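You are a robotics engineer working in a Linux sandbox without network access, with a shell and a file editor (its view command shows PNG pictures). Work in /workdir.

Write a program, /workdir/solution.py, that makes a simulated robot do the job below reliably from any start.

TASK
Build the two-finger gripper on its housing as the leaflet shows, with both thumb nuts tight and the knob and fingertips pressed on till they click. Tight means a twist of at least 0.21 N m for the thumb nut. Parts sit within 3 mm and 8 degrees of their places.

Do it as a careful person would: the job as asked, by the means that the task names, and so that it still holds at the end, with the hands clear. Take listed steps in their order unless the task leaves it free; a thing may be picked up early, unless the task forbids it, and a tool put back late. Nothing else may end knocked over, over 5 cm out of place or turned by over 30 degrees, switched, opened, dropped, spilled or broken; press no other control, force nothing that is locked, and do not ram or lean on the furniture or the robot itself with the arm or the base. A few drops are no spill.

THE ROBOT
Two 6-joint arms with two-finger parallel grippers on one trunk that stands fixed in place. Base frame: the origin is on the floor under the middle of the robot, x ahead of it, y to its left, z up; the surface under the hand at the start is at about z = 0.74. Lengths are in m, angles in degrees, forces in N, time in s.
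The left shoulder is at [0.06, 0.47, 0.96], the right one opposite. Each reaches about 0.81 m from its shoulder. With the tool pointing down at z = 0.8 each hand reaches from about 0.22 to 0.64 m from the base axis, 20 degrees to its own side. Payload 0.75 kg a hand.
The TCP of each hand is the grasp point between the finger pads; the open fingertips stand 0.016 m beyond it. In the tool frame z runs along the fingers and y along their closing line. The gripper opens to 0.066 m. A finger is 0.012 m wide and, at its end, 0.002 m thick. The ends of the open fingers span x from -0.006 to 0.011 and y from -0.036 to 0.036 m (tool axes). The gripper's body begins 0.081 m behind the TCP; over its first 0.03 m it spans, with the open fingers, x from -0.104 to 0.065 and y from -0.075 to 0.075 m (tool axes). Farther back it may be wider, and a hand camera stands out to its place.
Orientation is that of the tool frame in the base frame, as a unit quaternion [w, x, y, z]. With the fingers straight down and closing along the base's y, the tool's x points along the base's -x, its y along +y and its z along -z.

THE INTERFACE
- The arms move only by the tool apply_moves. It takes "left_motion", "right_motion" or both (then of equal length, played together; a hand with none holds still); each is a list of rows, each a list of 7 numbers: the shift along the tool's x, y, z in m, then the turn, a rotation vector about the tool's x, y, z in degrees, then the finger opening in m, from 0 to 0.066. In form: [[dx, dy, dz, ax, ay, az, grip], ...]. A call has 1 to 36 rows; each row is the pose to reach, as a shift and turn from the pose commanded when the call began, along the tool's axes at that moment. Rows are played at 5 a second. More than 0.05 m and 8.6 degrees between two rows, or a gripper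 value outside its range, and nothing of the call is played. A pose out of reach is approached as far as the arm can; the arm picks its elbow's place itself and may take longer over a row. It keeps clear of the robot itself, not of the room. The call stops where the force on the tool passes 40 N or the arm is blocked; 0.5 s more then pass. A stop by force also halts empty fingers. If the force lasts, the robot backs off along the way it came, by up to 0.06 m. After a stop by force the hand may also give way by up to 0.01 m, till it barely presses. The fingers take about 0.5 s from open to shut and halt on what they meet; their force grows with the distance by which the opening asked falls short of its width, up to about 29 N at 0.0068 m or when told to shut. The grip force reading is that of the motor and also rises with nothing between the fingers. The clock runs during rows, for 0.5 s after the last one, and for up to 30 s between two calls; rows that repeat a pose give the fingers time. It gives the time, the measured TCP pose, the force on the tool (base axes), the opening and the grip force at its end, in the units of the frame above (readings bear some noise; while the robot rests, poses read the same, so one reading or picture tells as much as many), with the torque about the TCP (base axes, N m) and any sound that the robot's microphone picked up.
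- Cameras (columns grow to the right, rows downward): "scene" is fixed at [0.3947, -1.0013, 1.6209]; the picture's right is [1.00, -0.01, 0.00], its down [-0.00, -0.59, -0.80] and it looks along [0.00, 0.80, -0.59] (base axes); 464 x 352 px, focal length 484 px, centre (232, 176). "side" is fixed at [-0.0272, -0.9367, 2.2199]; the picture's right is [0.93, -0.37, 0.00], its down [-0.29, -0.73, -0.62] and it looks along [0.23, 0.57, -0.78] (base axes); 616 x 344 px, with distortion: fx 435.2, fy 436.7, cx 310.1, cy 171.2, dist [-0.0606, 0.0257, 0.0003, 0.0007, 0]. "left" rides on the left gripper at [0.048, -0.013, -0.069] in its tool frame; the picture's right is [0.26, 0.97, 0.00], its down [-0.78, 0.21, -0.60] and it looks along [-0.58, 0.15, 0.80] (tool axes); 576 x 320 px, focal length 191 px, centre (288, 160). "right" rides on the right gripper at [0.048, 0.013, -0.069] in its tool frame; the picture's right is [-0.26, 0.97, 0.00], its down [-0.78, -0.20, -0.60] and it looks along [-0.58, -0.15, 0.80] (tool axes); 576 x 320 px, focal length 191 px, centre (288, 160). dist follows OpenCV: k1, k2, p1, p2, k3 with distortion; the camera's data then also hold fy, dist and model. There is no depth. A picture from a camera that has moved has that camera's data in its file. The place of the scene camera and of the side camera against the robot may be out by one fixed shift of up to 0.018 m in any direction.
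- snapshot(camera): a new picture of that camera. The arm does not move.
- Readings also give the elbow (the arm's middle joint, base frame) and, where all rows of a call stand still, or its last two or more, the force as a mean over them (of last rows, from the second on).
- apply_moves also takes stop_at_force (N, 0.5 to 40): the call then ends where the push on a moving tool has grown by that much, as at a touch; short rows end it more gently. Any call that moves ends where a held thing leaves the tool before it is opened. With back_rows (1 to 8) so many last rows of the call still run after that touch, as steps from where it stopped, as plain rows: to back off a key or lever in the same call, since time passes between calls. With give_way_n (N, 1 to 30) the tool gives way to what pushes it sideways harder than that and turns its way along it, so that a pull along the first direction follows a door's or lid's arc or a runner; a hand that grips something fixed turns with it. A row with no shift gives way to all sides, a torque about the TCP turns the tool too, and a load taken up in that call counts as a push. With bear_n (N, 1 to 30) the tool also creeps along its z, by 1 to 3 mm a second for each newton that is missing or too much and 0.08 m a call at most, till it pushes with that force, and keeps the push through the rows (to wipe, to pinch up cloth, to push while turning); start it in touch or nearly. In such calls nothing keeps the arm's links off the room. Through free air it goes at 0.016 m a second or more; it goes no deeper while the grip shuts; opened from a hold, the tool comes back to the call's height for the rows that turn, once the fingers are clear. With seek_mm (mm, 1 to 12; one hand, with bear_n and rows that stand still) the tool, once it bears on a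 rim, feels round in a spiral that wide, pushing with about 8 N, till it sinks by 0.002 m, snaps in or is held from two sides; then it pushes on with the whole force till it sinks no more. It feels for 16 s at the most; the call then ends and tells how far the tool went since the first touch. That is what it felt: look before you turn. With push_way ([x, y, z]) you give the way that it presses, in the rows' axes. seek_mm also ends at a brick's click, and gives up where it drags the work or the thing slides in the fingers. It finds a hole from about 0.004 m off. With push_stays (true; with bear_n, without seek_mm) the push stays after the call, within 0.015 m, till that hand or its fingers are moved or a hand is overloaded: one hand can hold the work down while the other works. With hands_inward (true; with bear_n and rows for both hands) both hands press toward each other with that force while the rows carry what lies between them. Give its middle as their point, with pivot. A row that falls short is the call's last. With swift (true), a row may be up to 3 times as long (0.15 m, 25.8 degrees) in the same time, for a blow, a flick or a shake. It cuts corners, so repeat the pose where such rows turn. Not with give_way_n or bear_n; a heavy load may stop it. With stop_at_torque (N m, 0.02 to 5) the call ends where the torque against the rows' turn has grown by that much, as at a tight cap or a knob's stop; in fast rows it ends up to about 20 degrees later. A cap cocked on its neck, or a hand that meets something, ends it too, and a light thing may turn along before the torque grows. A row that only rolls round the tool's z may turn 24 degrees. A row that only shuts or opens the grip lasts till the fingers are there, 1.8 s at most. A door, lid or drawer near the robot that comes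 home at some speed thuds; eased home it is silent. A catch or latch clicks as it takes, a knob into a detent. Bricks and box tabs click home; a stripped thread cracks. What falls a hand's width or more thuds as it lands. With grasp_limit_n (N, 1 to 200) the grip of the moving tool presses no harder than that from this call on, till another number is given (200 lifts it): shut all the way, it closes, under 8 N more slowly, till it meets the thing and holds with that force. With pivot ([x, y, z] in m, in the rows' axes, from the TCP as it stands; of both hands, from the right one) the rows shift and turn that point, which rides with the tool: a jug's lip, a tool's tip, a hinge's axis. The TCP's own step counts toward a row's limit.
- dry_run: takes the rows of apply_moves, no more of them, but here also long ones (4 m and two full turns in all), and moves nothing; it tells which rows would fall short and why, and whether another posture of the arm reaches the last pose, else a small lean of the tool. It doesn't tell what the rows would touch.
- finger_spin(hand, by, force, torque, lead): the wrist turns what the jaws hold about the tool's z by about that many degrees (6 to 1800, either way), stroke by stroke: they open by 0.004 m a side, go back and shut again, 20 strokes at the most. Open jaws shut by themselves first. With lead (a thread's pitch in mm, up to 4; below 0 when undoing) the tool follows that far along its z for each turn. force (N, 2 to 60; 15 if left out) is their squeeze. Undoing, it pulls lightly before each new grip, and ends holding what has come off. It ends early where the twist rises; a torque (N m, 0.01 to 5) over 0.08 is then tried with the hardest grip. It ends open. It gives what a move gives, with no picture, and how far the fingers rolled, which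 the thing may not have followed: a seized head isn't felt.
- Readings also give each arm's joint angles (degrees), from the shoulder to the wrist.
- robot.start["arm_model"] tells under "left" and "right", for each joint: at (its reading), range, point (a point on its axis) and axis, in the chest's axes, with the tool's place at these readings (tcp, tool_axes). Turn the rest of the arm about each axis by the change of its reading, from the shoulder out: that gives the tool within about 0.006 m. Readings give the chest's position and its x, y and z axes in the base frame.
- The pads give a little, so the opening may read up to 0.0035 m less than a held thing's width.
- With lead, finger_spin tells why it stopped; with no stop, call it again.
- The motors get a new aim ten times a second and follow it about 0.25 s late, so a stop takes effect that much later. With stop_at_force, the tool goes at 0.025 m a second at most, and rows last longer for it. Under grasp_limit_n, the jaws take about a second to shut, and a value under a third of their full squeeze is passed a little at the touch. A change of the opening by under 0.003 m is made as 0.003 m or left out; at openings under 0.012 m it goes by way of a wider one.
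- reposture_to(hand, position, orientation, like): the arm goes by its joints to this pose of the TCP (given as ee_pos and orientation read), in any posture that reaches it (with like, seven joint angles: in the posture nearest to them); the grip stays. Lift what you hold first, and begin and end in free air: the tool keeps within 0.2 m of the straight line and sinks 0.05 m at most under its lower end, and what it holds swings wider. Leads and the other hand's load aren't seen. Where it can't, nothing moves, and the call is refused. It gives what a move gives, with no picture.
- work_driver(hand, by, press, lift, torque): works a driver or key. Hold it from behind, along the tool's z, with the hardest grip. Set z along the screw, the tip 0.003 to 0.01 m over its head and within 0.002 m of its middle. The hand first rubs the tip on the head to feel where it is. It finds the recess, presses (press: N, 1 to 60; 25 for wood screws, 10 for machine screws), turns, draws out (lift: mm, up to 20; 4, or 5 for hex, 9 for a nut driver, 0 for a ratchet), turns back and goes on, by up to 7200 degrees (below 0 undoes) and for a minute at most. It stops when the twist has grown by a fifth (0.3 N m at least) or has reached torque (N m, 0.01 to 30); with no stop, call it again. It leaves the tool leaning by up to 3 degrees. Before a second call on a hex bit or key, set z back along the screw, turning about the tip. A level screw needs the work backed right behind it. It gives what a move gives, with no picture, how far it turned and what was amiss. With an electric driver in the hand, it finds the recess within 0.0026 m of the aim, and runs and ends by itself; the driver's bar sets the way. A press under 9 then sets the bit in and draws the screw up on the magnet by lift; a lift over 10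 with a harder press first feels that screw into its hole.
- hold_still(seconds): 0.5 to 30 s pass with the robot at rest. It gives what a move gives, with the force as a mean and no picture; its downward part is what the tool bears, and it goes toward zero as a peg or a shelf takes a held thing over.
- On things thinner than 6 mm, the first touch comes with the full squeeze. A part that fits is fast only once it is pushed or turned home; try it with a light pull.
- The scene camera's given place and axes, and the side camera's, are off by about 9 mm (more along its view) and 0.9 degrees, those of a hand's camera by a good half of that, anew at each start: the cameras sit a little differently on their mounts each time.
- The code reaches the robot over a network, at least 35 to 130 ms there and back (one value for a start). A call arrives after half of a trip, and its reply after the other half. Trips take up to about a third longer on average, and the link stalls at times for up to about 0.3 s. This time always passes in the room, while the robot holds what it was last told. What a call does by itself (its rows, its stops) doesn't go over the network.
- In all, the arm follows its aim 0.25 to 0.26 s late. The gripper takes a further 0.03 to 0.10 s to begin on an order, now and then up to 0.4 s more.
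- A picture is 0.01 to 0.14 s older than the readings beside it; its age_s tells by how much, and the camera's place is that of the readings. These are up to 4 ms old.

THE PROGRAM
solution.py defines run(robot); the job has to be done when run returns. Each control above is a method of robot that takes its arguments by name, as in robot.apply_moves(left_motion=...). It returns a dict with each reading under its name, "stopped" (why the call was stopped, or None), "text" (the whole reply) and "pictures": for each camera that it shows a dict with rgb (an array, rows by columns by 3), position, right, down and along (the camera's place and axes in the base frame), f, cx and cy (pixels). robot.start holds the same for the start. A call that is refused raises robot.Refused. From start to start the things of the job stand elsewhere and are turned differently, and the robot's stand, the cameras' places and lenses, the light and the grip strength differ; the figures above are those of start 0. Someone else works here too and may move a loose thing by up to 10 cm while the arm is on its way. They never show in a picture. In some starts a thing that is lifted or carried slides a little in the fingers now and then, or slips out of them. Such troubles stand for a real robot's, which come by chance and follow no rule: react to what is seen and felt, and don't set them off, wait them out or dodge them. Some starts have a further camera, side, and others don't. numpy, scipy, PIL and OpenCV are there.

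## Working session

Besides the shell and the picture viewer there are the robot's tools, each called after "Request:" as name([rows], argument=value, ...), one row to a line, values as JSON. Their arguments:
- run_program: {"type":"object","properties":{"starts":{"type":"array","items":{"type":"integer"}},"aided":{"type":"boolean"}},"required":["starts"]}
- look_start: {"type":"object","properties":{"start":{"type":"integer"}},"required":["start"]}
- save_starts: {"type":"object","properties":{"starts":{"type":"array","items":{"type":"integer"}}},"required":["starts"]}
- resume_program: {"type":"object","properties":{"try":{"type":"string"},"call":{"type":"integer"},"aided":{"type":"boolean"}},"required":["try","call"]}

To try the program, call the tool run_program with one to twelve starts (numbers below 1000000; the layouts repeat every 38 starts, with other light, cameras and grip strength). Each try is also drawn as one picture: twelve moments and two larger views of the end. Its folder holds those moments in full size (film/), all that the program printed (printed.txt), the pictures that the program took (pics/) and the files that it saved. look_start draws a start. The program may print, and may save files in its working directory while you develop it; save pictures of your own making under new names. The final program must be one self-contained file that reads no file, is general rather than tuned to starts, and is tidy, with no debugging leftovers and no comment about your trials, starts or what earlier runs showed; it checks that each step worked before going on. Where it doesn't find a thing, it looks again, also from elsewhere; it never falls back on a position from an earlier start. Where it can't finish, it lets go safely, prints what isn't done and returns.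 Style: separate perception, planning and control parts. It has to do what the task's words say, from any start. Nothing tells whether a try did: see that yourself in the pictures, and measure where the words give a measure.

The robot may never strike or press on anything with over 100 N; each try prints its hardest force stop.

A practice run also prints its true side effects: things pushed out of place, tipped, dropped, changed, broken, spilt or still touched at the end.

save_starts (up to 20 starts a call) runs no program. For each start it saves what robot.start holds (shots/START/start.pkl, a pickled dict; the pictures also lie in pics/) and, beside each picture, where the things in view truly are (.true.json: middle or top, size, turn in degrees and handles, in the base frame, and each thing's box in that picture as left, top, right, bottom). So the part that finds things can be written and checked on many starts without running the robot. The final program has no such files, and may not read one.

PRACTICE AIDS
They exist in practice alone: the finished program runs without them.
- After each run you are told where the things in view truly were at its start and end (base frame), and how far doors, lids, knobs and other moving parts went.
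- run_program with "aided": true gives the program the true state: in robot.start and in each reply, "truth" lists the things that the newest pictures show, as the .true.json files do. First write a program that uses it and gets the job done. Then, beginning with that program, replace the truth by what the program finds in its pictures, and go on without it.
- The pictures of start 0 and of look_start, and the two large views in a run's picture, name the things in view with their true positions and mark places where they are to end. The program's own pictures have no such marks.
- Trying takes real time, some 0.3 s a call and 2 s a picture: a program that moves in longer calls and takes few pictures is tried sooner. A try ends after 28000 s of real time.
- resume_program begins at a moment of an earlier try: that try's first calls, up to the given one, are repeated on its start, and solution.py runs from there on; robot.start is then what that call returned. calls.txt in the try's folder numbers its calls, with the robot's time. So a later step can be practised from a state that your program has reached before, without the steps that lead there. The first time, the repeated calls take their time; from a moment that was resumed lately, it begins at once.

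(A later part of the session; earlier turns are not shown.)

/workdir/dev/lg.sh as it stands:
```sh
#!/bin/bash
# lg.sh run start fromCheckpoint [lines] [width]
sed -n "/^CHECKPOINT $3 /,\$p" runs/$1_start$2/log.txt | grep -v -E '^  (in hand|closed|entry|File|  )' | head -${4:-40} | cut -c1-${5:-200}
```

Request:
run_program(starts=[29,35,37,58,59,60,61,66,69,70,71,72])

```text
start 29: the program ran to its end; ended at 1447 s after 1087 calls; force stops 0; side effects: none; picture: runs/040_start29/film.png
truly, at the start (base frame, m): gripper housing middle [0.452, -0.144, 0.792], turned 87.0 degrees; motor middle [0.366, -0.28, 0.772], turned 54.0 degrees; driver board middle [0.302, -0.17, 0.756], turned -46.0 degrees; capacitor middle [0.5, 0.115, 0.756], turned -127.0 degrees; rack guide middle [0.592, 0.238, 0.755], turned 166.0 degrees; gripper cover middle [0.606, 0.057, 0.744], turned -27.0 degrees; pinion middle [0.433, -0.421, 0.76], turned -91.0 degrees; guide bush middle [0.492, -0.01, 0.748], turned -162.0 degrees; dowel pin middle [0.3, -0.115, 0.753], turned 146.0 degrees; toothed rack middle [0.467, -0.324, 0.76], turned -49.0 degrees; thick washer middle [0.36, -0.119, 0.766], turned -90.0 degrees; gripper finger middle [0.755, -0.424, 0.772], turned -91.0 degrees; dowel pin middle [0.419, 0.026, 0.753], turned -26.0 degrees; toothed rack middle [0.562, -0.391, 0.76], turned -52.0 degrees; thick washer middle [0.36, -0.165, 0.766], turned -90.0 degrees; gripper finger middle [0.638, -0.33, 0.772], turned -161.0 degrees
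truly, at the end (base frame, m): gripper housing middle [0.452, -0.144, 0.792], turned 87.0 degrees; motor middle [0.452, -0.144, 0.799], turned 86.0 degrees; driver board middle [0.451, -0.175, 0.79], turned -93.0 degrees; capacitor middle [0.453, -0.114, 0.79], turned -160.0 degrees; rack guide middle [0.452, -0.143, 0.809], turned -93.0 degrees; gripper cover middle [0.451, -0.144, 0.828], turned 87.0 degrees; pinion middle [0.452, -0.144, 0.831], turned -66.0 degrees; guide bush middle [0.452, -0.143, 0.833], turned 136.0 degrees; dowel pin middle [0.472, -0.094, 0.794], turned 47.0 degrees; toothed rack middle [0.459, -0.144, 0.831], turned -93.0 degrees; thick washer middle [0.449, -0.206, 0.834], turned -93.0 degrees; gripper finger middle [0.45, -0.169, 0.866], turned -93.0 degrees; dowel pin middle [0.431, -0.193, 0.794], turned -161.0 degrees; toothed rack middle [0.444, -0.144, 0.831], turned 87.0 degrees; thick washer middle [0.454, -0.08, 0.834], turned -123.0 degrees; gripper finger middle [0.453, -0.119, 0.866], turned 87.0 degrees
Setback with the rack: the rack slipped out of the fingers.
Setback with the rack: the rack slipped out of the fingers.

start 35: the program ran to its end; ended at 1425 s after 1028 calls; force stops 0; side effects: none; picture: runs/040_start35/film.png
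truly, at the start (base frame, m): gripper housing middle [0.388, 0.148, 0.792], turned -105.0 degrees; motor middle [0.508, 0.134, 0.772], turned 0.0 degrees; driver board middle [0.2, 0.404, 0.756], turned -78.0 degrees; capacitor middle [0.51, 0.184, 0.756], turned -57.0 degrees; rack guide middle [0.315, 0.491, 0.755], turned -143.0 degrees; gripper cover middle [0.511, 0.345, 0.744], turned 140.0 degrees; pinion middle [0.201, 0.095, 0.76], turned -71.0 degrees; guide bush middle [0.429, -0.202, 0.748], turned 28.0 degrees; dowel pin middle [0.56, 0.156, 0.753], turned -114.0 degrees; toothed rack middle [0.259, -0.228, 0.76], turned 166.0 degrees; thick washer middle [0.277, 0.149, 0.766], turned -89.0 degrees; gripper finger middle [0.263, 0.04, 0.772], turned -164.0 degrees; dowel pin middle [0.371, -0.147, 0.753], turned -96.0 degrees; toothed rack middle [0.563, -0.095, 0.76], turned -57.0 degrees; thick washer middle [0.278, 0.103, 0.766], turned -89.0 degrees; gripper finger middle [0.354, -0.028, 0.772], turned -35.0 degrees
truly, at the end (base frame, m): gripper housing middle [0.387, 0.148, 0.792], turned -105.0 degrees; motor middle [0.388, 0.148, 0.799], turned -44.0 degrees; driver board middle [0.396, 0.177, 0.79], turned -105.0 degrees; capacitor middle [0.38, 0.119, 0.79], turned -117.0 degrees; rack guide middle [0.388, 0.148, 0.809], turned 75.0 degrees; gripper cover middle [0.388, 0.148, 0.828], turned 75.0 degrees; pinion middle [0.388, 0.148, 0.831], turned -134.0 degrees; guide bush middle [0.388, 0.148, 0.833], turned 58.0 degrees; dowel pin middle [0.357, 0.105, 0.794], turned -128.0 degrees; toothed rack middle [0.395, 0.145, 0.831], turned -105.0 degrees; thick washer middle [0.371, 0.087, 0.834], turned -90.0 degrees; gripper finger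 middle [0.382, 0.123, 0.866], turned -105.0 degrees; dowel pin middle [0.418, 0.192, 0.794], turned 173.0 degrees; toothed rack middle [0.381, 0.151, 0.831], turned 75.0 degrees; thick washer middle [0.404, 0.209, 0.834], turned -106.0 degrees; gripper finger middle [0.395, 0.173, 0.866], turned 75.0 degrees

start 37: the program ran to its end; ended at 1762 s after 1223 calls; force stops 0; side effects: none; picture: runs/040_start37/film.png
truly, at the start (base frame, m): gripper housing middle [0.461, -0.05, 0.792], turned -94.0 degrees; motor middle [0.306, 0.299, 0.772], turned -155.0 degrees; driver board middle [0.311, 0.098, 0.756], turned -167.0 degrees; capacitor middle [0.365, 0.139, 0.756], turned 19.0 degrees; rack guide middle [0.462, 0.226, 0.755], turned 74.0 degrees; gripper cover middle [0.609, 0.177, 0.744], turned 58.0 degrees; pinion middle [0.596, -0.368, 0.76], turned -34.0 degrees; guide bush middle [0.254, -0.037, 0.748], turned 102.0 degrees; dowel pin middle [0.356, 0.336, 0.753], turned 95.0 degrees; toothed rack middle [0.363, -0.38, 0.76], turned 171.0 degrees; thick washer middle [0.31, -0.173, 0.766], turned -92.0 degrees; gripper finger middle [0.557, 0.051, 0.772], turned -45.0 degrees; dowel pin middle [0.464, -0.326, 0.753], turned 46.0 degrees; toothed rack middle [0.616, -0.155, 0.76], turned -100.0 degrees; thick washer middle [0.308, -0.219, 0.766], turned -92.0 degrees; gripper finger middle [0.526, -0.348, 0.772], turned 81.0 degrees
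truly, at the end (base frame, m): gripper housing middle [0.461, -0.049, 0.792], turned -94.0 degrees; motor middle [0.461, -0.049, 0.799], turned -83.0 degrees; driver board middle [0.464, -0.019, 0.79], turned 86.0 degrees; capacitor middle [0.46, -0.079, 0.79], turned 121.0 degrees; rack guide middle [0.462, -0.049, 0.809], turned 87.0 degrees; gripper cover middle [0.461, -0.049, 0.828], turned -94.0 degrees; pinion middle [0.461, -0.049, 0.831], turned -14.0 degrees; guide bush middle [0.461, -0.049, 0.833], turned 41.0 degrees; dowel pin middle [0.483, -0.001, 0.794], turned -28.0 degrees; toothed rack middle [0.469, -0.049, 0.831], turned -93.0 degrees; thick washer middle [0.466, 0.013, 0.834], turned -19.0 degrees; gripper finger middle [0.462, -0.026, 0.866], turned 86.0 degrees; dowel pin middle [0.44, -0.098, 0.794], turned 163.0 degrees; toothed rack middle [0.454, -0.05, 0.831], turned 87.0 degrees; thick washer middle [0.457, -0.113, 0.834], turned -94.0 degrees; gripper finger middle [0.46, -0.074, 0.866], turned -94.0 degrees

start 58: the program ran to its end; ended at 1291 s after 1008 calls; force stops 1, the hardest at 40 N; side effects: none; picture: runs/040_start58/film.png
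truly, at the start (base frame, m): gripper housing middle [0.4, 0.05, 0.792], turned -90.0 degrees; motor middle [0.529, 0.123, 0.772], turned -33.0 degrees; driver board middle [0.264, 0.238, 0.756], turned 34.0 degrees; capacitor middle [0.203, 0.2, 0.756], turned 28.0 degrees; rack guide middle [0.393, 0.462, 0.755], turned -146.0 degrees; gripper cover middle [0.461, 0.258, 0.744], turned 69.0 degrees; pinion middle [0.543, 0.042, 0.76], turned 88.0 degrees; guide bush middle [0.389, -0.218, 0.748], turned -154.0 degrees; dowel pin middle [0.305, 0.021, 0.753], turned 118.0 degrees; toothed rack middle [0.546, -0.24, 0.76], turned 96.0 degrees; thick washer middle [0.221, 0.05, 0.766], turned -109.0 degrees; gripper finger middle [0.294, -0.09, 0.772], turned -91.0 degrees; dowel pin middle [0.442, -0.115, 0.753], turned 4.0 degrees; toothed rack middle [0.484, -0.308, 0.76], turned 101.0 degrees; thick washer middle [0.206, 0.006, 0.766], turned -109.0 degrees; gripper finger middle [0.356, -0.122, 0.772], turned 47.0 degrees
truly, at the end (base frame, m): gripper housing middle [0.4, 0.049, 0.792], turned -90.0 degrees; motor middle [0.399, 0.049, 0.799], turned -64.0 degrees; driver board middle [0.4, 0.081, 0.79], turned -90.0 degrees; capacitor middle [0.4, 0.019, 0.79], turned 150.0 degrees; rack guide middle [0.399, 0.049, 0.809], turned 90.0 degrees; gripper cover middle [0.399, 0.049, 0.828], turned 90.0 degrees; pinion middle [0.399, 0.049, 0.831], turned 87.0 degrees; guide bush middle [0.399, 0.049, 0.833], turned -78.0 degrees; dowel pin middle [0.381, -0.001, 0.794], turned 131.0 degrees; toothed rack middle [0.392, 0.05, 0.831], turned 90.0 degrees; thick washer middle [0.399, -0.013, 0.834], turned 134.0 degrees; gripper finger middle [0.399, 0.023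, 0.866], turned -90.0 degrees; dowel pin middle [0.418, 0.099, 0.794], turned 68.0 degrees; toothed rack middle [0.406, 0.048, 0.831], turned -90.0 degrees; thick washer middle [0.4, 0.112, 0.834], turned -165.0 degrees; gripper finger middle [0.4, 0.074, 0.866], turned 90.0 degrees
Setback with the cover: the hand was stopped on its way.

start 59: the program ran to its end; ended at 1567 s after 1211 calls; force stops 0; side effects: none; picture: runs/040_start59/film.png
truly, at the start (base frame, m): gripper housing middle [0.531, 0.081, 0.792], turned 122.0 degrees; motor middle [0.293, 0.445, 0.772], turned 171.0 degrees; driver board middle [0.561, 0.27, 0.756], turned -134.0 degrees; capacitor middle [0.362, 0.271, 0.756], turned -154.0 degrees; rack guide middle [0.43, 0.31, 0.755], turned -87.0 degrees; gripper cover middle [0.55, 0.442, 0.744], turned -103.0 degrees; pinion middle [0.513, -0.124, 0.76], turned -19.0 degrees; guide bush middle [0.419, -0.212, 0.748], turned 130.0 degrees; dowel pin middle [0.522, 0.325, 0.753], turned -28.0 degrees; toothed rack middle [0.337, -0.122, 0.76], turned 65.0 degrees; thick washer middle [0.283, 0.095, 0.766], turned -86.0 degrees; gripper finger middle [0.563, -0.269, 0.772], turned 19.0 degrees; dowel pin middle [0.498, 0.216, 0.753], turned 154.0 degrees; toothed rack middle [0.493, -0.218, 0.76], turned 95.0 degrees; thick washer middle [0.286, 0.049, 0.766], turned -86.0 degrees; gripper finger middle [0.404, -0.015, 0.772], turned 50.0 degrees
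truly, at the end (base frame, m): gripper housing middle [0.53, 0.08, 0.792], turned 122.0 degrees; motor middle [0.529, 0.08, 0.799], turned 38.0 degrees; driver board middle [0.546, 0.054, 0.79], turned 121.0 degrees; capacitor middle [0.515, 0.105, 0.79], turned -123.0 degrees; rack guide middle [0.53, 0.08, 0.809], turned -58.0 degrees; gripper cover middle [0.53, 0.08, 0.828], turned 122.0 degrees; pinion middle [0.53, 0.08, 0.831], turned 45.0 degrees; guide bush middle [0.53, 0.08, 0.833], turned -150.0 degrees; toothed rack middle [0.523, 0.077, 0.831], turned 122.0 degrees; thick washer middle [0.497, 0.134, 0.834], turned -43.0 degrees; gripper finger middle [0.542, 0.059, 0.866], turned -58.0 degrees; toothed rack middle [0.536, 0.084, 0.831], turned -58.0 degrees; thick washer middle [0.563, 0.027, 0.834], turned 17.0 degrees; gripper finger middle [0.516, 0.102, 0.866], turned 122.0 degrees; pinion knob middle [0.53, 0.08, 0.85], turned 92.0 degrees; thumb nut middle [0.563, 0.027, 0.848], turned 38.0 degrees

start 60: the program ran to its end; ended at 1478 s after 1126 calls; force stops 0; side effects: none; picture: runs/040_start60/film.png
truly, at the start (base frame, m): gripper housing middle [0.443, 0.109, 0.792], turned -95.0 degrees; motor middle [0.327, 0.267, 0.772], turned 134.0 degrees; driver board middle [0.243, 0.11, 0.756], turned -167.0 degrees; capacitor middle [0.692, 0.364, 0.756], turned -68.0 degrees; rack guide middle [0.43, 0.321, 0.755], turned -112.0 degrees; gripper cover middle [0.582, 0.177, 0.744], turned 80.0 degrees; pinion middle [0.361, -0.136, 0.76], turned 100.0 degrees; guide bush middle [0.441, -0.31, 0.748], turned -179.0 degrees; dowel pin middle [0.36, 0.026, 0.753], turned -88.0 degrees; toothed rack middle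 [0.287, -0.289, 0.76], turned 152.0 degrees; thick washer middle [0.299, 0.081, 0.766], turned -96.0 degrees; gripper finger middle [0.517, -0.213, 0.772], turned -22.0 degrees; dowel pin middle [0.461, -0.257, 0.753], turned 142.0 degrees; toothed rack middle [0.451, -0.12, 0.76], turned -36.0 degrees; thick washer middle [0.293, 0.036, 0.766], turned -96.0 degrees; gripper finger middle [0.402, -0.24, 0.772], turned 34.0 degrees
truly, at the end (base frame, m): gripper housing middle [0.442, 0.109, 0.792], turned -96.0 degrees; motor middle [0.442, 0.109, 0.799], turned 114.0 degrees; driver board middle [0.445, 0.139, 0.79], turned -96.0 degrees; capacitor middle [0.439, 0.079, 0.79], turned -103.0 degrees; rack guide middle [0.442, 0.108, 0.809], turned -96.0 degrees; gripper cover middle [0.442, 0.109, 0.828], turned 84.0 degrees; pinion middle [0.442, 0.109, 0.831], turned 135.0 degrees; guide bush middle [0.442, 0.109, 0.833], turned -127.0 degrees; dowel pin middle [0.419, 0.06, 0.794], turned -93.0 degrees; toothed rack middle [0.435, 0.111, 0.831], turned 84.0 degrees; thick washer middle [0.448, 0.171, 0.834], turned -51.0 degrees; gripper finger middle [0.44, 0.085, 0.866], turned -96.0 degrees; dowel pin middle [0.465, 0.156, 0.794], turned 152.0 degrees; toothed rack middle [0.45, 0.109, 0.831], turned -96.0 degrees; thick washer middle [0.436, 0.046, 0.834], turned -80.0 degrees; gripper finger middle [0.445, 0.134, 0.866], turned 84.0 degrees

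start 61: the program ran to its end; ended at 1291 s after 988 calls; force stops 0; side effects: none; picture: runs/040_start61/film.png
truly, at the start (base frame, m): gripper housing middle [0.413, 0.051, 0.792], turned 82.0 degrees; motor middle [0.254, 0.362, 0.772], turned -145.0 degrees; driver board middle [0.289, 0.257, 0.756], turned -12.0 degrees; capacitor middle [0.355, 0.45, 0.756], turned 2.0 degrees; rack guide middle [0.431, 0.271, 0.755], turned 155.0 degrees; gripper cover middle [0.576, 0.223, 0.744], turned 88.0 degrees; pinion middle [0.537, -0.251, 0.76], turned -52.0 degrees; guide bush middle [0.522, -0.071, 0.748], turned -153.0 degrees; dowel pin middle [0.569, 0.066, 0.753], turned -47.0 degrees; toothed rack middle [0.397, -0.172, 0.76], turned -67.0 degrees; thick washer middle [0.293, 0.025, 0.766], turned -101.0 degrees; gripper finger middle [0.521, 0.081, 0.772], turned -43.0 degrees; dowel pin middle [0.499, 0.019, 0.753], turned 93.0 degrees; toothed rack middle [0.317, -0.13, 0.76], turned 106.0 degrees; thick washer middle [0.283, -0.02, 0.766], turned -101.0 degrees; gripper finger middle [0.585, -0.14, 0.772], turned 41.0 degrees
truly, at the end (base frame, m): gripper housing middle [0.412, 0.051, 0.792], turned 83.0 degrees; motor middle [0.412, 0.051, 0.799], turned 178.0 degrees; driver board middle [0.408, 0.02, 0.79], turned -97.0 degrees; capacitor middle [0.416, 0.081, 0.79], turned -50.0 degrees; rack guide middle [0.412, 0.052, 0.809], turned 83.0 degrees; gripper cover middle [0.412, 0.052, 0.828], turned 83.0 degrees; pinion middle [0.411, 0.051, 0.831], turned 6.0 degrees; guide bush middle [0.411, 0.052, 0.833], turned -144.0 degrees; dowel pin middle [0.388, 0.004, 0.794], turned -113.0 degrees; toothed rack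 middle [0.419, 0.05, 0.831], turned -97.0 degrees; thick washer middle [0.419, 0.114, 0.834], turned -83.0 degrees; gripper finger middle [0.414, 0.075, 0.866], turned 83.0 degrees; dowel pin middle [0.436, 0.099, 0.794], turned 116.0 degrees; toothed rack middle [0.404, 0.052, 0.831], turned 83.0 degrees; thick washer middle [0.404, -0.011, 0.834], turned -127.0 degrees; gripper finger middle [0.409, 0.026, 0.866], turned -97.0 degrees
Setback with the finger: the finger slipped out of the fingers.

start 66: the program ran to its end; ended at 1434 s after 1109 calls; force stops 0; side effects: none; picture: runs/040_start66/film.png
truly, at the start (base frame, m): gripper housing middle [0.441, 0.066, 0.792], turned -85.0 degrees; motor middle [0.265, 0.15, 0.772], turned 77.0 degrees; driver board middle [0.58, 0.006, 0.756], turned 22.0 degrees; capacitor middle [0.412, 0.343, 0.756], turned 109.0 degrees; rack guide middle [0.431, 0.482, 0.755], turned 6.0 degrees; gripper cover middle [0.52, 0.254, 0.744], turned -134.0 degrees; pinion middle [0.337, -0.23, 0.76], turned 143.0 degrees; guide bush middle [0.285, 0.033, 0.748], turned 140.0 degrees; dowel pin middle [0.31, 0.215, 0.753], turned -115.0 degrees; toothed rack middle [0.406, -0.173, 0.76], turned 112.0 degrees; thick washer middle [0.342, 0.064, 0.766], turned -89.0 degrees; gripper finger middle [0.475, -0.076, 0.772], turned 79.0 degrees; dowel pin middle [0.261, -0.076, 0.753], turned -46.0 degrees; toothed rack middle [0.495, -0.216, 0.76], turned -178.0 degrees; thick washer middle [0.343, 0.018, 0.766], turned -89.0 degrees; gripper finger middle [0.605, -0.283, 0.772], turned -92.0 degrees
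truly, at the end (base frame, m): gripper housing middle [0.438, 0.065, 0.792], turned -87.0 degrees; motor middle [0.438, 0.065, 0.799], turned 80.0 degrees; driver board middle [0.436, 0.096, 0.79], turned 93.0 degrees; capacitor middle [0.439, 0.036, 0.79], turned 38.0 degrees; rack guide middle [0.438, 0.065, 0.809], turned -87.0 degrees; gripper cover middle [0.437, 0.065, 0.828], turned 93.0 degrees; pinion middle [0.438, 0.066, 0.831], turned -117.0 degrees; guide bush middle [0.438, 0.065, 0.833], turned 138.0 degrees; dowel pin middle [0.422, 0.015, 0.794], turned -53.0 degrees; toothed rack middle [0.446, 0.065, 0.831], turned -87.0 degrees; thick washer middle [0.435, 0.128, 0.834], turned -87.0 degrees; gripper finger middle [0.437, 0.091, 0.866], turned 92.0 degrees; dowel pin middle [0.454, 0.116, 0.794], turned 166.0 degrees; toothed rack middle [0.431, 0.066, 0.831], turned 92.0 degrees; thick washer middle [0.441, 0.002, 0.834], turned -89.0 degrees; gripper finger middle [0.439, 0.04, 0.866], turned -87.0 degrees

start 69: the program ran to its end; ended at 1311 s after 1024 calls; force stops 0; side effects: none; picture: runs/040_start69/film.png
truly, at the start (base frame, m): gripper housing middle [0.429, -0.071, 0.792], turned -94.0 degrees; motor middle [0.269, 0.132, 0.772], turned -164.0 degrees; driver board middle [0.275, 0.077, 0.756], turned 54.0 degrees; capacitor middle [0.324, 0.084, 0.756], turned 2.0 degrees; rack guide middle [0.352, 0.317, 0.755], turned -65.0 degrees; gripper cover middle [0.532, 0.106, 0.744], turned 92.0 degrees; pinion middle [0.473, -0.285, 0.76], turned -100.0 degrees; guide bush middle [0.55, -0.23, 0.748], turned -179.0 degrees; dowel pin middle [0.519, -0.163, 0.753], turned -155.0 degrees; toothed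 rack middle [0.336, -0.336, 0.76], turned -177.0 degrees; thick washer middle [0.323, -0.09, 0.766], turned -92.0 degrees; gripper finger middle [0.509, -0.45, 0.772], turned -114.0 degrees; dowel pin middle [0.548, -0.019, 0.753], turned -113.0 degrees; toothed rack middle [0.678, -0.302, 0.76], turned 70.0 degrees; thick washer middle [0.322, -0.136, 0.766], turned -92.0 degrees; gripper finger middle [0.53, -0.085, 0.772], turned 25.0 degrees
truly, at the end (base frame, m): gripper housing middle [0.428, -0.071, 0.792], turned -94.0 degrees; motor middle [0.428, -0.071, 0.799], turned 178.0 degrees; driver board middle [0.43, -0.04, 0.79], turned 86.0 degrees; capacitor middle [0.426, -0.101, 0.79], turned 13.0 degrees; rack guide middle [0.428, -0.071, 0.809], turned -94.0 degrees; gripper cover middle [0.428, -0.072, 0.828], turned 86.0 degrees; pinion middle [0.428, -0.071, 0.831], turned -96.0 degrees; guide bush middle [0.428, -0.071, 0.833], turned -130.0 degrees; dowel pin middle [0.407, -0.12, 0.794], turned -56.0 degrees; toothed rack middle [0.436, -0.071, 0.831], turned -94.0 degrees; thick washer middle [0.424, -0.135, 0.834], turned -154.0 degrees; gripper finger middle [0.426, -0.096, 0.866], turned -94.0 degrees; dowel pin middle [0.45, -0.023, 0.794], turned -88.0 degrees; toothed rack middle [0.421, -0.07, 0.831], turned 86.0 degrees; thick washer middle [0.433, -0.009, 0.834], turned -94.0 degrees; gripper finger middle [0.431, -0.045, 0.866], turned 86.0 degrees
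Setback with the cover: the cover is not where it was.

start 70: the program ran to its end; ended at 1357 s after 988 calls; force stops 0; side effects: none; picture: runs/040_start70/film.png
truly, at the start (base frame, m): gripper housing middle [0.407, -0.026, 0.792], turned 96.0 degrees; motor middle [0.269, 0.306, 0.772], turned -172.0 degrees; driver board middle [0.428, 0.136, 0.756], turned 6.0 degrees; capacitor middle [0.489, 0.285, 0.756], turned 139.0 degrees; rack guide middle [0.363, 0.169, 0.755], turned -97.0 degrees; gripper cover middle [0.48, 0.376, 0.744], turned -163.0 degrees; pinion middle [0.558, -0.214, 0.76], turned -22.0 degrees; guide bush middle [0.287, -0.37, 0.748], turned 80.0 degrees; dowel pin middle [0.282, -0.019, 0.753], turned 26.0 degrees; toothed rack middle [0.212, -0.157, 0.76], turned 77.0 degrees; thick washer middle [0.225, -0.029, 0.766], turned -83.0 degrees; gripper finger middle [0.388, -0.258, 0.772], turned 100.0 degrees; dowel pin middle [0.506, -0.006, 0.753], turned -169.0 degrees; toothed rack middle [0.659, -0.286, 0.76], turned 113.0 degrees; thick washer middle [0.231, -0.075, 0.766], turned -83.0 degrees; gripper finger middle [0.446, -0.243, 0.772], turned 85.0 degrees
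truly, at the end (base frame, m): gripper housing middle [0.409, -0.026, 0.792], turned 96.0 degrees; motor middle [0.409, -0.026, 0.799], turned -126.0 degrees; driver board middle [0.413, -0.057, 0.79], turned -84.0 degrees; capacitor middle [0.406, 0.003, 0.79], turned 113.0 degrees; rack guide middle [0.409, -0.026, 0.809], turned -84.0 degrees; gripper cover middle [0.409, -0.026, 0.828], turned 96.0 degrees; pinion middle [0.409, -0.027, 0.831], turned -9.0 degrees; guide bush middle [0.409, -0.026, 0.833], turned -5.0 degrees; dowel pin middle [0.422, 0.026, 0.794], turned 62.0 degrees; toothed rack middle [0.417, -0.027, 0.831], turned -84.0 degrees; thick washer middle [0.402, 0.037, 0.834], turned 36.0 degrees; gripper finger middle [0.412, -0.052, 0.866], turned -84.0 degrees; dowel pin middle [0.397, -0.077, 0.794], turned 175.0 degrees; toothed rack middle [0.402, -0.028, 0.831], turned 96.0 degrees; thick washer middle [0.416, -0.089, 0.834], turned 155.0 degrees; gripper finger middle [0.407, -0.002, 0.866], turned 96.0 degrees
Setback with the motor: the motor is not where it was.

start 71: the program ran to its end; ended at 1253 s after 973 calls; force stops 0; side effects: none; picture: runs/040_start71/film.png
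truly, at the start (base frame, m): gripper housing middle [0.39, -0.001, 0.792], turned -96.0 degrees; motor middle [0.562, 0.118, 0.772], turned 150.0 degrees; driver board middle [0.491, 0.278, 0.756], turned 76.0 degrees; capacitor middle [0.204, 0.284, 0.756], turned 47.0 degrees; rack guide middle [0.443, 0.197, 0.755], turned -13.0 degrees; gripper cover middle [0.337, 0.431, 0.744], turned -172.0 degrees; pinion middle [0.566, -0.055, 0.76], turned -41.0 degrees; guide bush middle [0.38, -0.332, 0.748], turned 115.0 degrees; dowel pin middle [0.363, -0.212, 0.753], turned -76.0 degrees; toothed rack middle [0.483, -0.169, 0.76], turned -107.0 degrees; thick washer middle [0.275, -0.083, 0.766], turned -75.0 degrees; gripper finger middle [0.411, -0.413, 0.772], turned -44.0 degrees; dowel pin middle [0.292, 0.076, 0.753], turned 171.0 degrees; toothed rack middle [0.577, -0.243, 0.76], turned 61.0 degrees; thick washer middle [0.287, -0.128, 0.766], turned -75.0 degrees; gripper finger middle [0.416, -0.222, 0.772], turned 132.0 degrees
truly, at the end (base frame, m): gripper housing middle [0.39, -0.001, 0.792], turned -96.0 degrees; motor middle [0.389, -0.001, 0.799], turned 114.0 degrees; driver board middle [0.392, 0.03, 0.79], turned 84.0 degrees; capacitor middle [0.387, -0.031, 0.79], turned -165.0 degrees; rack guide middle [0.39, -0.001, 0.809], turned -95.0 degrees; gripper cover middle [0.389, -0.001, 0.828], turned -96.0 degrees; pinion middle [0.389, -0.001, 0.831], turned -21.0 degrees; guide bush middle [0.389, -0.001, 0.833], turned 99.0 degrees; dowel pin middle [0.367, -0.049, 0.794], turned 6.0 degrees; toothed rack middle [0.397, -0.004, 0.831], turned -95.0 degrees; thick washer middle [0.384, -0.063, 0.834], turned -96.0 degrees; gripper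 finger middle [0.392, 0.024, 0.866], turned 84.0 degrees; dowel pin middle [0.412, 0.047, 0.794], turned -179.0 degrees; toothed rack middle [0.382, 0.0, 0.831], turned 84.0 degrees; thick washer middle [0.396, 0.061, 0.834], turned 44.0 degrees; gripper finger middle [0.388, -0.028, 0.866], turned -95.0 degrees
Setback with the rack guide: the rack guide is not where it was.
Setback with the washer: the washer slipped out of the fingers.

start 72: the program ran to its end; ended at 1318 s after 1010 calls; force stops 0; side effects: none; picture: runs/040_start72/film.png
truly, at the start (base frame, m): gripper housing middle [0.377, 0.087, 0.792], turned 85.0 degrees; motor middle [0.55, -0.008, 0.772], turned -179.0 degrees; driver board middle [0.278, 0.271, 0.756], turned -175.0 degrees; capacitor middle [0.319, 0.343, 0.756], turned 174.0 degrees; rack guide middle [0.423, 0.295, 0.755], turned -85.0 degrees; gripper cover middle [0.532, 0.18, 0.744], turned 86.0 degrees; pinion middle [0.277, -0.196, 0.76], turned -94.0 degrees; guide bush middle [0.423, -0.062, 0.748], turned 67.0 degrees; dowel pin middle [0.3, -0.102, 0.753], turned -29.0 degrees; toothed rack middle [0.359, -0.111, 0.76], turned 1.0 degrees; thick washer middle [0.236, 0.1, 0.766], turned -80.0 degrees; gripper finger middle [0.201, -0.138, 0.772], turned -129.0 degrees; dowel pin middle [0.465, 0.143, 0.753], turned -123.0 degrees; toothed rack middle [0.675, -0.211, 0.76], turned 82.0 degrees; thick washer middle [0.245, 0.055, 0.766], turned -80.0 degrees; gripper finger middle [0.539, -0.185, 0.772], turned -5.0 degrees
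truly, at the end (base frame, m): gripper housing middle [0.377, 0.087, 0.792], turned 85.0 degrees; motor middle [0.376, 0.086, 0.799], turned -137.0 degrees; driver board middle [0.373, 0.056, 0.79], turned 85.0 degrees; capacitor middle [0.379, 0.116, 0.79], turned 155.0 degrees; rack guide middle [0.377, 0.086, 0.809], turned -95.0 degrees; gripper cover middle [0.376, 0.087, 0.828], turned 85.0 degrees; pinion middle [0.376, 0.087, 0.831], turned -172.0 degrees; guide bush middle [0.376, 0.087, 0.833], turned 63.0 degrees; dowel pin middle [0.354, 0.038, 0.794], turned -48.0 degrees; toothed rack middle [0.37, 0.087, 0.831], turned 85.0 degrees; thick washer middle [0.371, 0.024, 0.834], turned 55.0 degrees; gripper finger middle [0.374, 0.062, 0.866], turned -95.0 degrees; dowel pin middle [0.399, 0.135, 0.794], turned -128.0 degrees; toothed rack middle [0.384, 0.086, 0.831], turned -95.0 degrees; thick washer middle [0.382, 0.15, 0.834], turned 56.0 degrees; gripper finger middle [0.379, 0.112, 0.866], turned 85.0 degrees
Setback with the motor: the motor slipped out of the fingers.
```

```bash
cd /workdir; python3 dev/sum.py 040 '!,SLID,LEFT,THUD,seek,q' | cut -c1-220 | head -120
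```

```text
== 040_start29 ['END 20 real 3596 s, cpu 355 s']
  8 rack R0 cant 0 0 LEFT !rack slipped out of fingers MOVE rack R-50 cant 0 0 rack R0 cant 0 0 LEFT !rack slipped out of fingers rack R0 cant 0 0 D0.1
== 040_start35 ['END 20 real 3384 s, cpu 309 s']
  18 fingertip L22 cant 0 0 seek
  19 MOVE fingertip R8 cant 0 0 fingertip L0 cant 0 0 SLID(0.60>0.75 -0.8,1.7,9)
== 040_start37 ['END 20 real 3928 s, cpu 593 s']
  4 dowel pin L22 cant 0 0 q-1.00
  11 knob R22 cant 0 0 seek
== 040_start58 ['END 20 real 3054 s, cpu 192 s']
  9 cover L0 cant 0 0 !hand was stopped on its way cover L8 cant 0 0
  18 fingertip R22 cant 0 0 SLID(0.67>0.81 -0.6,0.2,5)
== 040_start59 ['END 20 real 3619 s, cpu 288 s']
== 040_start60 ['END 20 real 3492 s, cpu 306 s']
== 040_start61 ['END 20 real 3275 s, cpu 364 s']
  16 finger L8 cant 0 0 !finger slipped out of finger finger L8 cant 0 0 D0.7
== 040_start66 ['END 20 real 3271 s, cpu 217 s']
  10 guide bush L8 cant 0 0 seek
  11 knob L8 cant 0 0 seek
  19 MOVE fingertip R22 cant 0 0 fingertip L0 cant 0 0 SLID(0.57>0.73 -0.2,0.5,8)
== 040_start69 ['END 20 real 3224 s, cpu 246 s']
  9 MOVE cover L8 cant 0 0 !cover is not where it was MOVE cover L8 cant 0 0 cover R15 cant 0 0
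  19 fingertip R-15 cant 0 0 seek
== 040_start70 ['END 20 real 3311 s, cpu 265 s']
  1 capacitor L8 cant 0 0 seek
  2 motor L15 cant 0 0 !motor is not where it was motor L15 cant 0 0
  4 dowel pin L29 cant 0 0 seek
  19 fingertip L36 cant 0 0 seek D13.6
== 040_start71 ['END 20 real 3165 s, cpu 279 s']
  3 dowel pin R0 cant 0 0 seek
  5 MOVE fingertip L15 cant -5 0 rack guide L8 cant 0 0 !rack guide is not where it w rack guide L8 cant 0 0
  13 washer R22 cant 0 0 SLID(0.62>0.75 0.6,-0.3,-9) D1.0 LEFT !washer slipped out of finger
== 040_start72 ['END 20 real 3310 s, cpu 334 s']
  2 MOVE motor L29 cant 0 0 motor L0 cant 0 0 LEFT !motor slipped out of fingers motor L0 cant 0 0
  8 MOVE rack R36 cant -15 -10 rack R15 cant 0 0 SLID(0.46>0.63 2.0,4.4,-2) D0.5
```

```bash
cd /workdir; dev/lg.sh 040 58 9 60 220
```

```text
CHECKPOINT 9 call 408
INSTALL cover left lean 0 cant 0 0 w 0.056 cost 4.2 t 408
  see #96 [-0.45  0.23  0.07] housing 0.80
  see #97 [-0.11  0.14  0.19] housing 0.81
  see #98 [-0.02 -0.04 -0.06] housing 0.80 cover 0.79
  see #99 [-0.43 -0.62 -0.51] cover 0.82
travel stopped stopped in row 4 (left hand): the force on the tool passed its limit at 40 N (the readings are from after the stop) [-9.2 10.  -2.8] 0.0554
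SETBACK the hand was stopped on its way
  rise short [-0.67  0.26  8.9  -0.42 -0.4  -0.1 ]
  see #100 [0.37 0.23 0.17] cover 0.79
  lower 0.1/0(-0.1,-0.9)-0 -0.2/2(1.8,-1.7)8 -0.5/5(1.9,-1.8)9r1
  see #101 [-0.14 -0.05  0.22] 
INSTALL cover left lean 8 cant 0 0 w 0.056 cost 4.3 t 522
  see #102 [ 0.06 -0.01  0.14] 
  see #103 [-0.15  0.2   0.29] 
  see #104 [-0.   -0.05 -0.13] cover 0.77
  see #105 [ 0.55 -0.63 -0.58] cover 0.81
  see #106 [-0.18  0.28  0.17] cover 0.78
  see #107 [-0.   -0.11  0.14] cover 0.77
  lower 25.7/-1(-0.5,0.8)0 23.2/0(-0.5,0.4)-0 21.5/1(0.3,-0.6)0 18.5/0(0.2,-0.5)1 .. 10.5/1(0.4,0.7)-2 8.3/1(-0.1,-0.2)-2 4.6/-0(-0.1,-0.1)0 2.5/0(-0.0,0.2)1 0.6/1(-0.0,0.5)0 0.1/3(-0.2,-0.1)2 -0.2/5(0.3,-0.7)11r-2
  see #108  housing 0.80
  SEATED cover [-0.16  0.25  0.21] 0.80
CHECKPOINT 10 call 479
INSTALL guide bush right lean 15 cant 0 0 w 0.022 cost 5.0 t 488
  see #109 [-0.43 -0.55  0.26] 
  see #110 [-0.1  -0.02  0.13] 
  see #111 [-0.15  0.28  0.2 ] guide bu 0.73
  see #112 [ 1.08  0.01 -0.98] housing 0.70 guide bu 0.68
  see #113 [ 0.01  0.03 -0.04] housing 0.72 guide bu 0.69
  lower 24.5/-1(-0.7,1.0)1 18.6/-3(-0.2,-0.3)2 15.1/-1(-0.6,0.2)-1 12.7/0(-0.1,0.2)2 9.8/-0(-0.7,-0.2)4 5.2/-2(0.0,-0.0)1 3.8/1(-0.1,-0.0)-1 0.1/-0(-0.1,0.5)2 -0.6/2(0.1,0.6)5 -0.6/4(0.5,1.4)14r5
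  see #114  housing 0.73
  SEATED guide bush [-0.08 -0.15 -1.53] 0.74
CHECKPOINT 11 call 515
INSTALL knob left lean 0 cant 0 0 w 0.022 cost 0.7 t 563
  see #115 [-0.09  1.1  -0.04] 
  see #116 [0.03 0.14 0.29] 
  see #117 [-0.   -0.1  -0.09] knob 0.78
  see #118 [ 0.2  -0.56 -0.59] housing 0.77 knob 0.81
  see #119 [-0.03 -0.06 -0.06] housing 0.81 knob 0.79
  lower 5.1/-2(-0.5,0.3)4 2.4/-0(-0.4,0.3)-0 0.4/0(-0.4,-0.1)11 0.3/3(-0.1,-0.4)12 0.2/5(0.1,-0.7)13r1
  lower 0.1/2(0.6,-1.2)14 -0.1/4(0.7,-1.4)15r5 -0.2/7(0.5,-1.3)15r6 -0.1/9(-0.6,0.5)10r1 -0.2/13(-0.3,0.4)15r-1 -1.2/15(-0.3,-0.1)18r6heard: snap
  let go [ 0.36  1.29 -0.87  0.4  -0.23 -0.16]
  see #120  housing 0.77
  SEATED knob [ 0.04 -0.1  -0.09] 0.78
CHECKPOINT 12 call 551
INSTALL washer right lean 8 cant 0 0 w 0.023 cost 1.3 t 606
  see #121 [-0.22 -0.27  0.18] 
  see #122 [-0.03 -0.04 -0.26] 
  see #123 [-0.1   0.31  0.23] washer 0.76
  see #124 [ 0.15 -0.54  0.44] housing 0.73 washer 0.71
  see #125 [ 0.12  0.1  -0.17] housing 0.74 washer 0.69
  lower 10.5/-1(0.3,0.7)-1 7.2/-1(0.1,0.5)2 3.1/-2(-0.4,-0.1)2
  see #126 [ 0.17 -0.01  0.36] housing 0.71 washer 0.80
  DOWN [-0.26 -0.22  3.43  0.04 -0.12  0.01]
  let go [-1.33  0.37 -0.38 -0.11  0.19  0.07]
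  see #127  housing 0.72
  SEATED washer [ 0.01 -0.06 -0.01] 0.74
CHECKPOINT 13 call 582
INSTALL washer left lean -15 cant 0 0 w 0.023 cost 4.1 t 646
  see #128 [-0.39  0.11  0.22] housing 0.75
```

```bash
cd /workdir; for s in 29 35 37 58 59 60 61 66 69 70 71 72; do echo "== $s"; tail -n 3 runs/040_start$s/printed.txt | cut -c1-250; done; wc -l src/*
```

```text
== 29
Setback with the rack: the rack slipped out of the fingers.
Setback with the rack: the rack slipped out of the fingers.
== 35
== 37
== 58
Setback with the cover: the hand was stopped on its way.
== 59
== 60
== 61
Setback with the finger: the finger slipped out of the fingers.
== 66
== 69
Setback with the cover: the cover is not where it was.
== 70
Setback with the motor: the motor is not where it was.
== 71
Setback with the rack guide: the rack guide is not where it was.
Setback with the washer: the washer slipped out of the fingers.
== 72
Setback with the motor: the motor slipped out of the fingers.
    89 src/a_geometry.py
   151 src/b_shapes.py
    48 src/c_hand.py
   120 src/c_parts.py
    77 src/d_kinematics.py
   439 src/e_vision.py
   342 src/f_finding.py
    98 src/g_planning.py
   275 src/g_planning2.py
    78 src/g_planning3.py
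   218 src/h_control.py
   221 src/i_cell.py
   643 src/j_job.py
  2799 total
```

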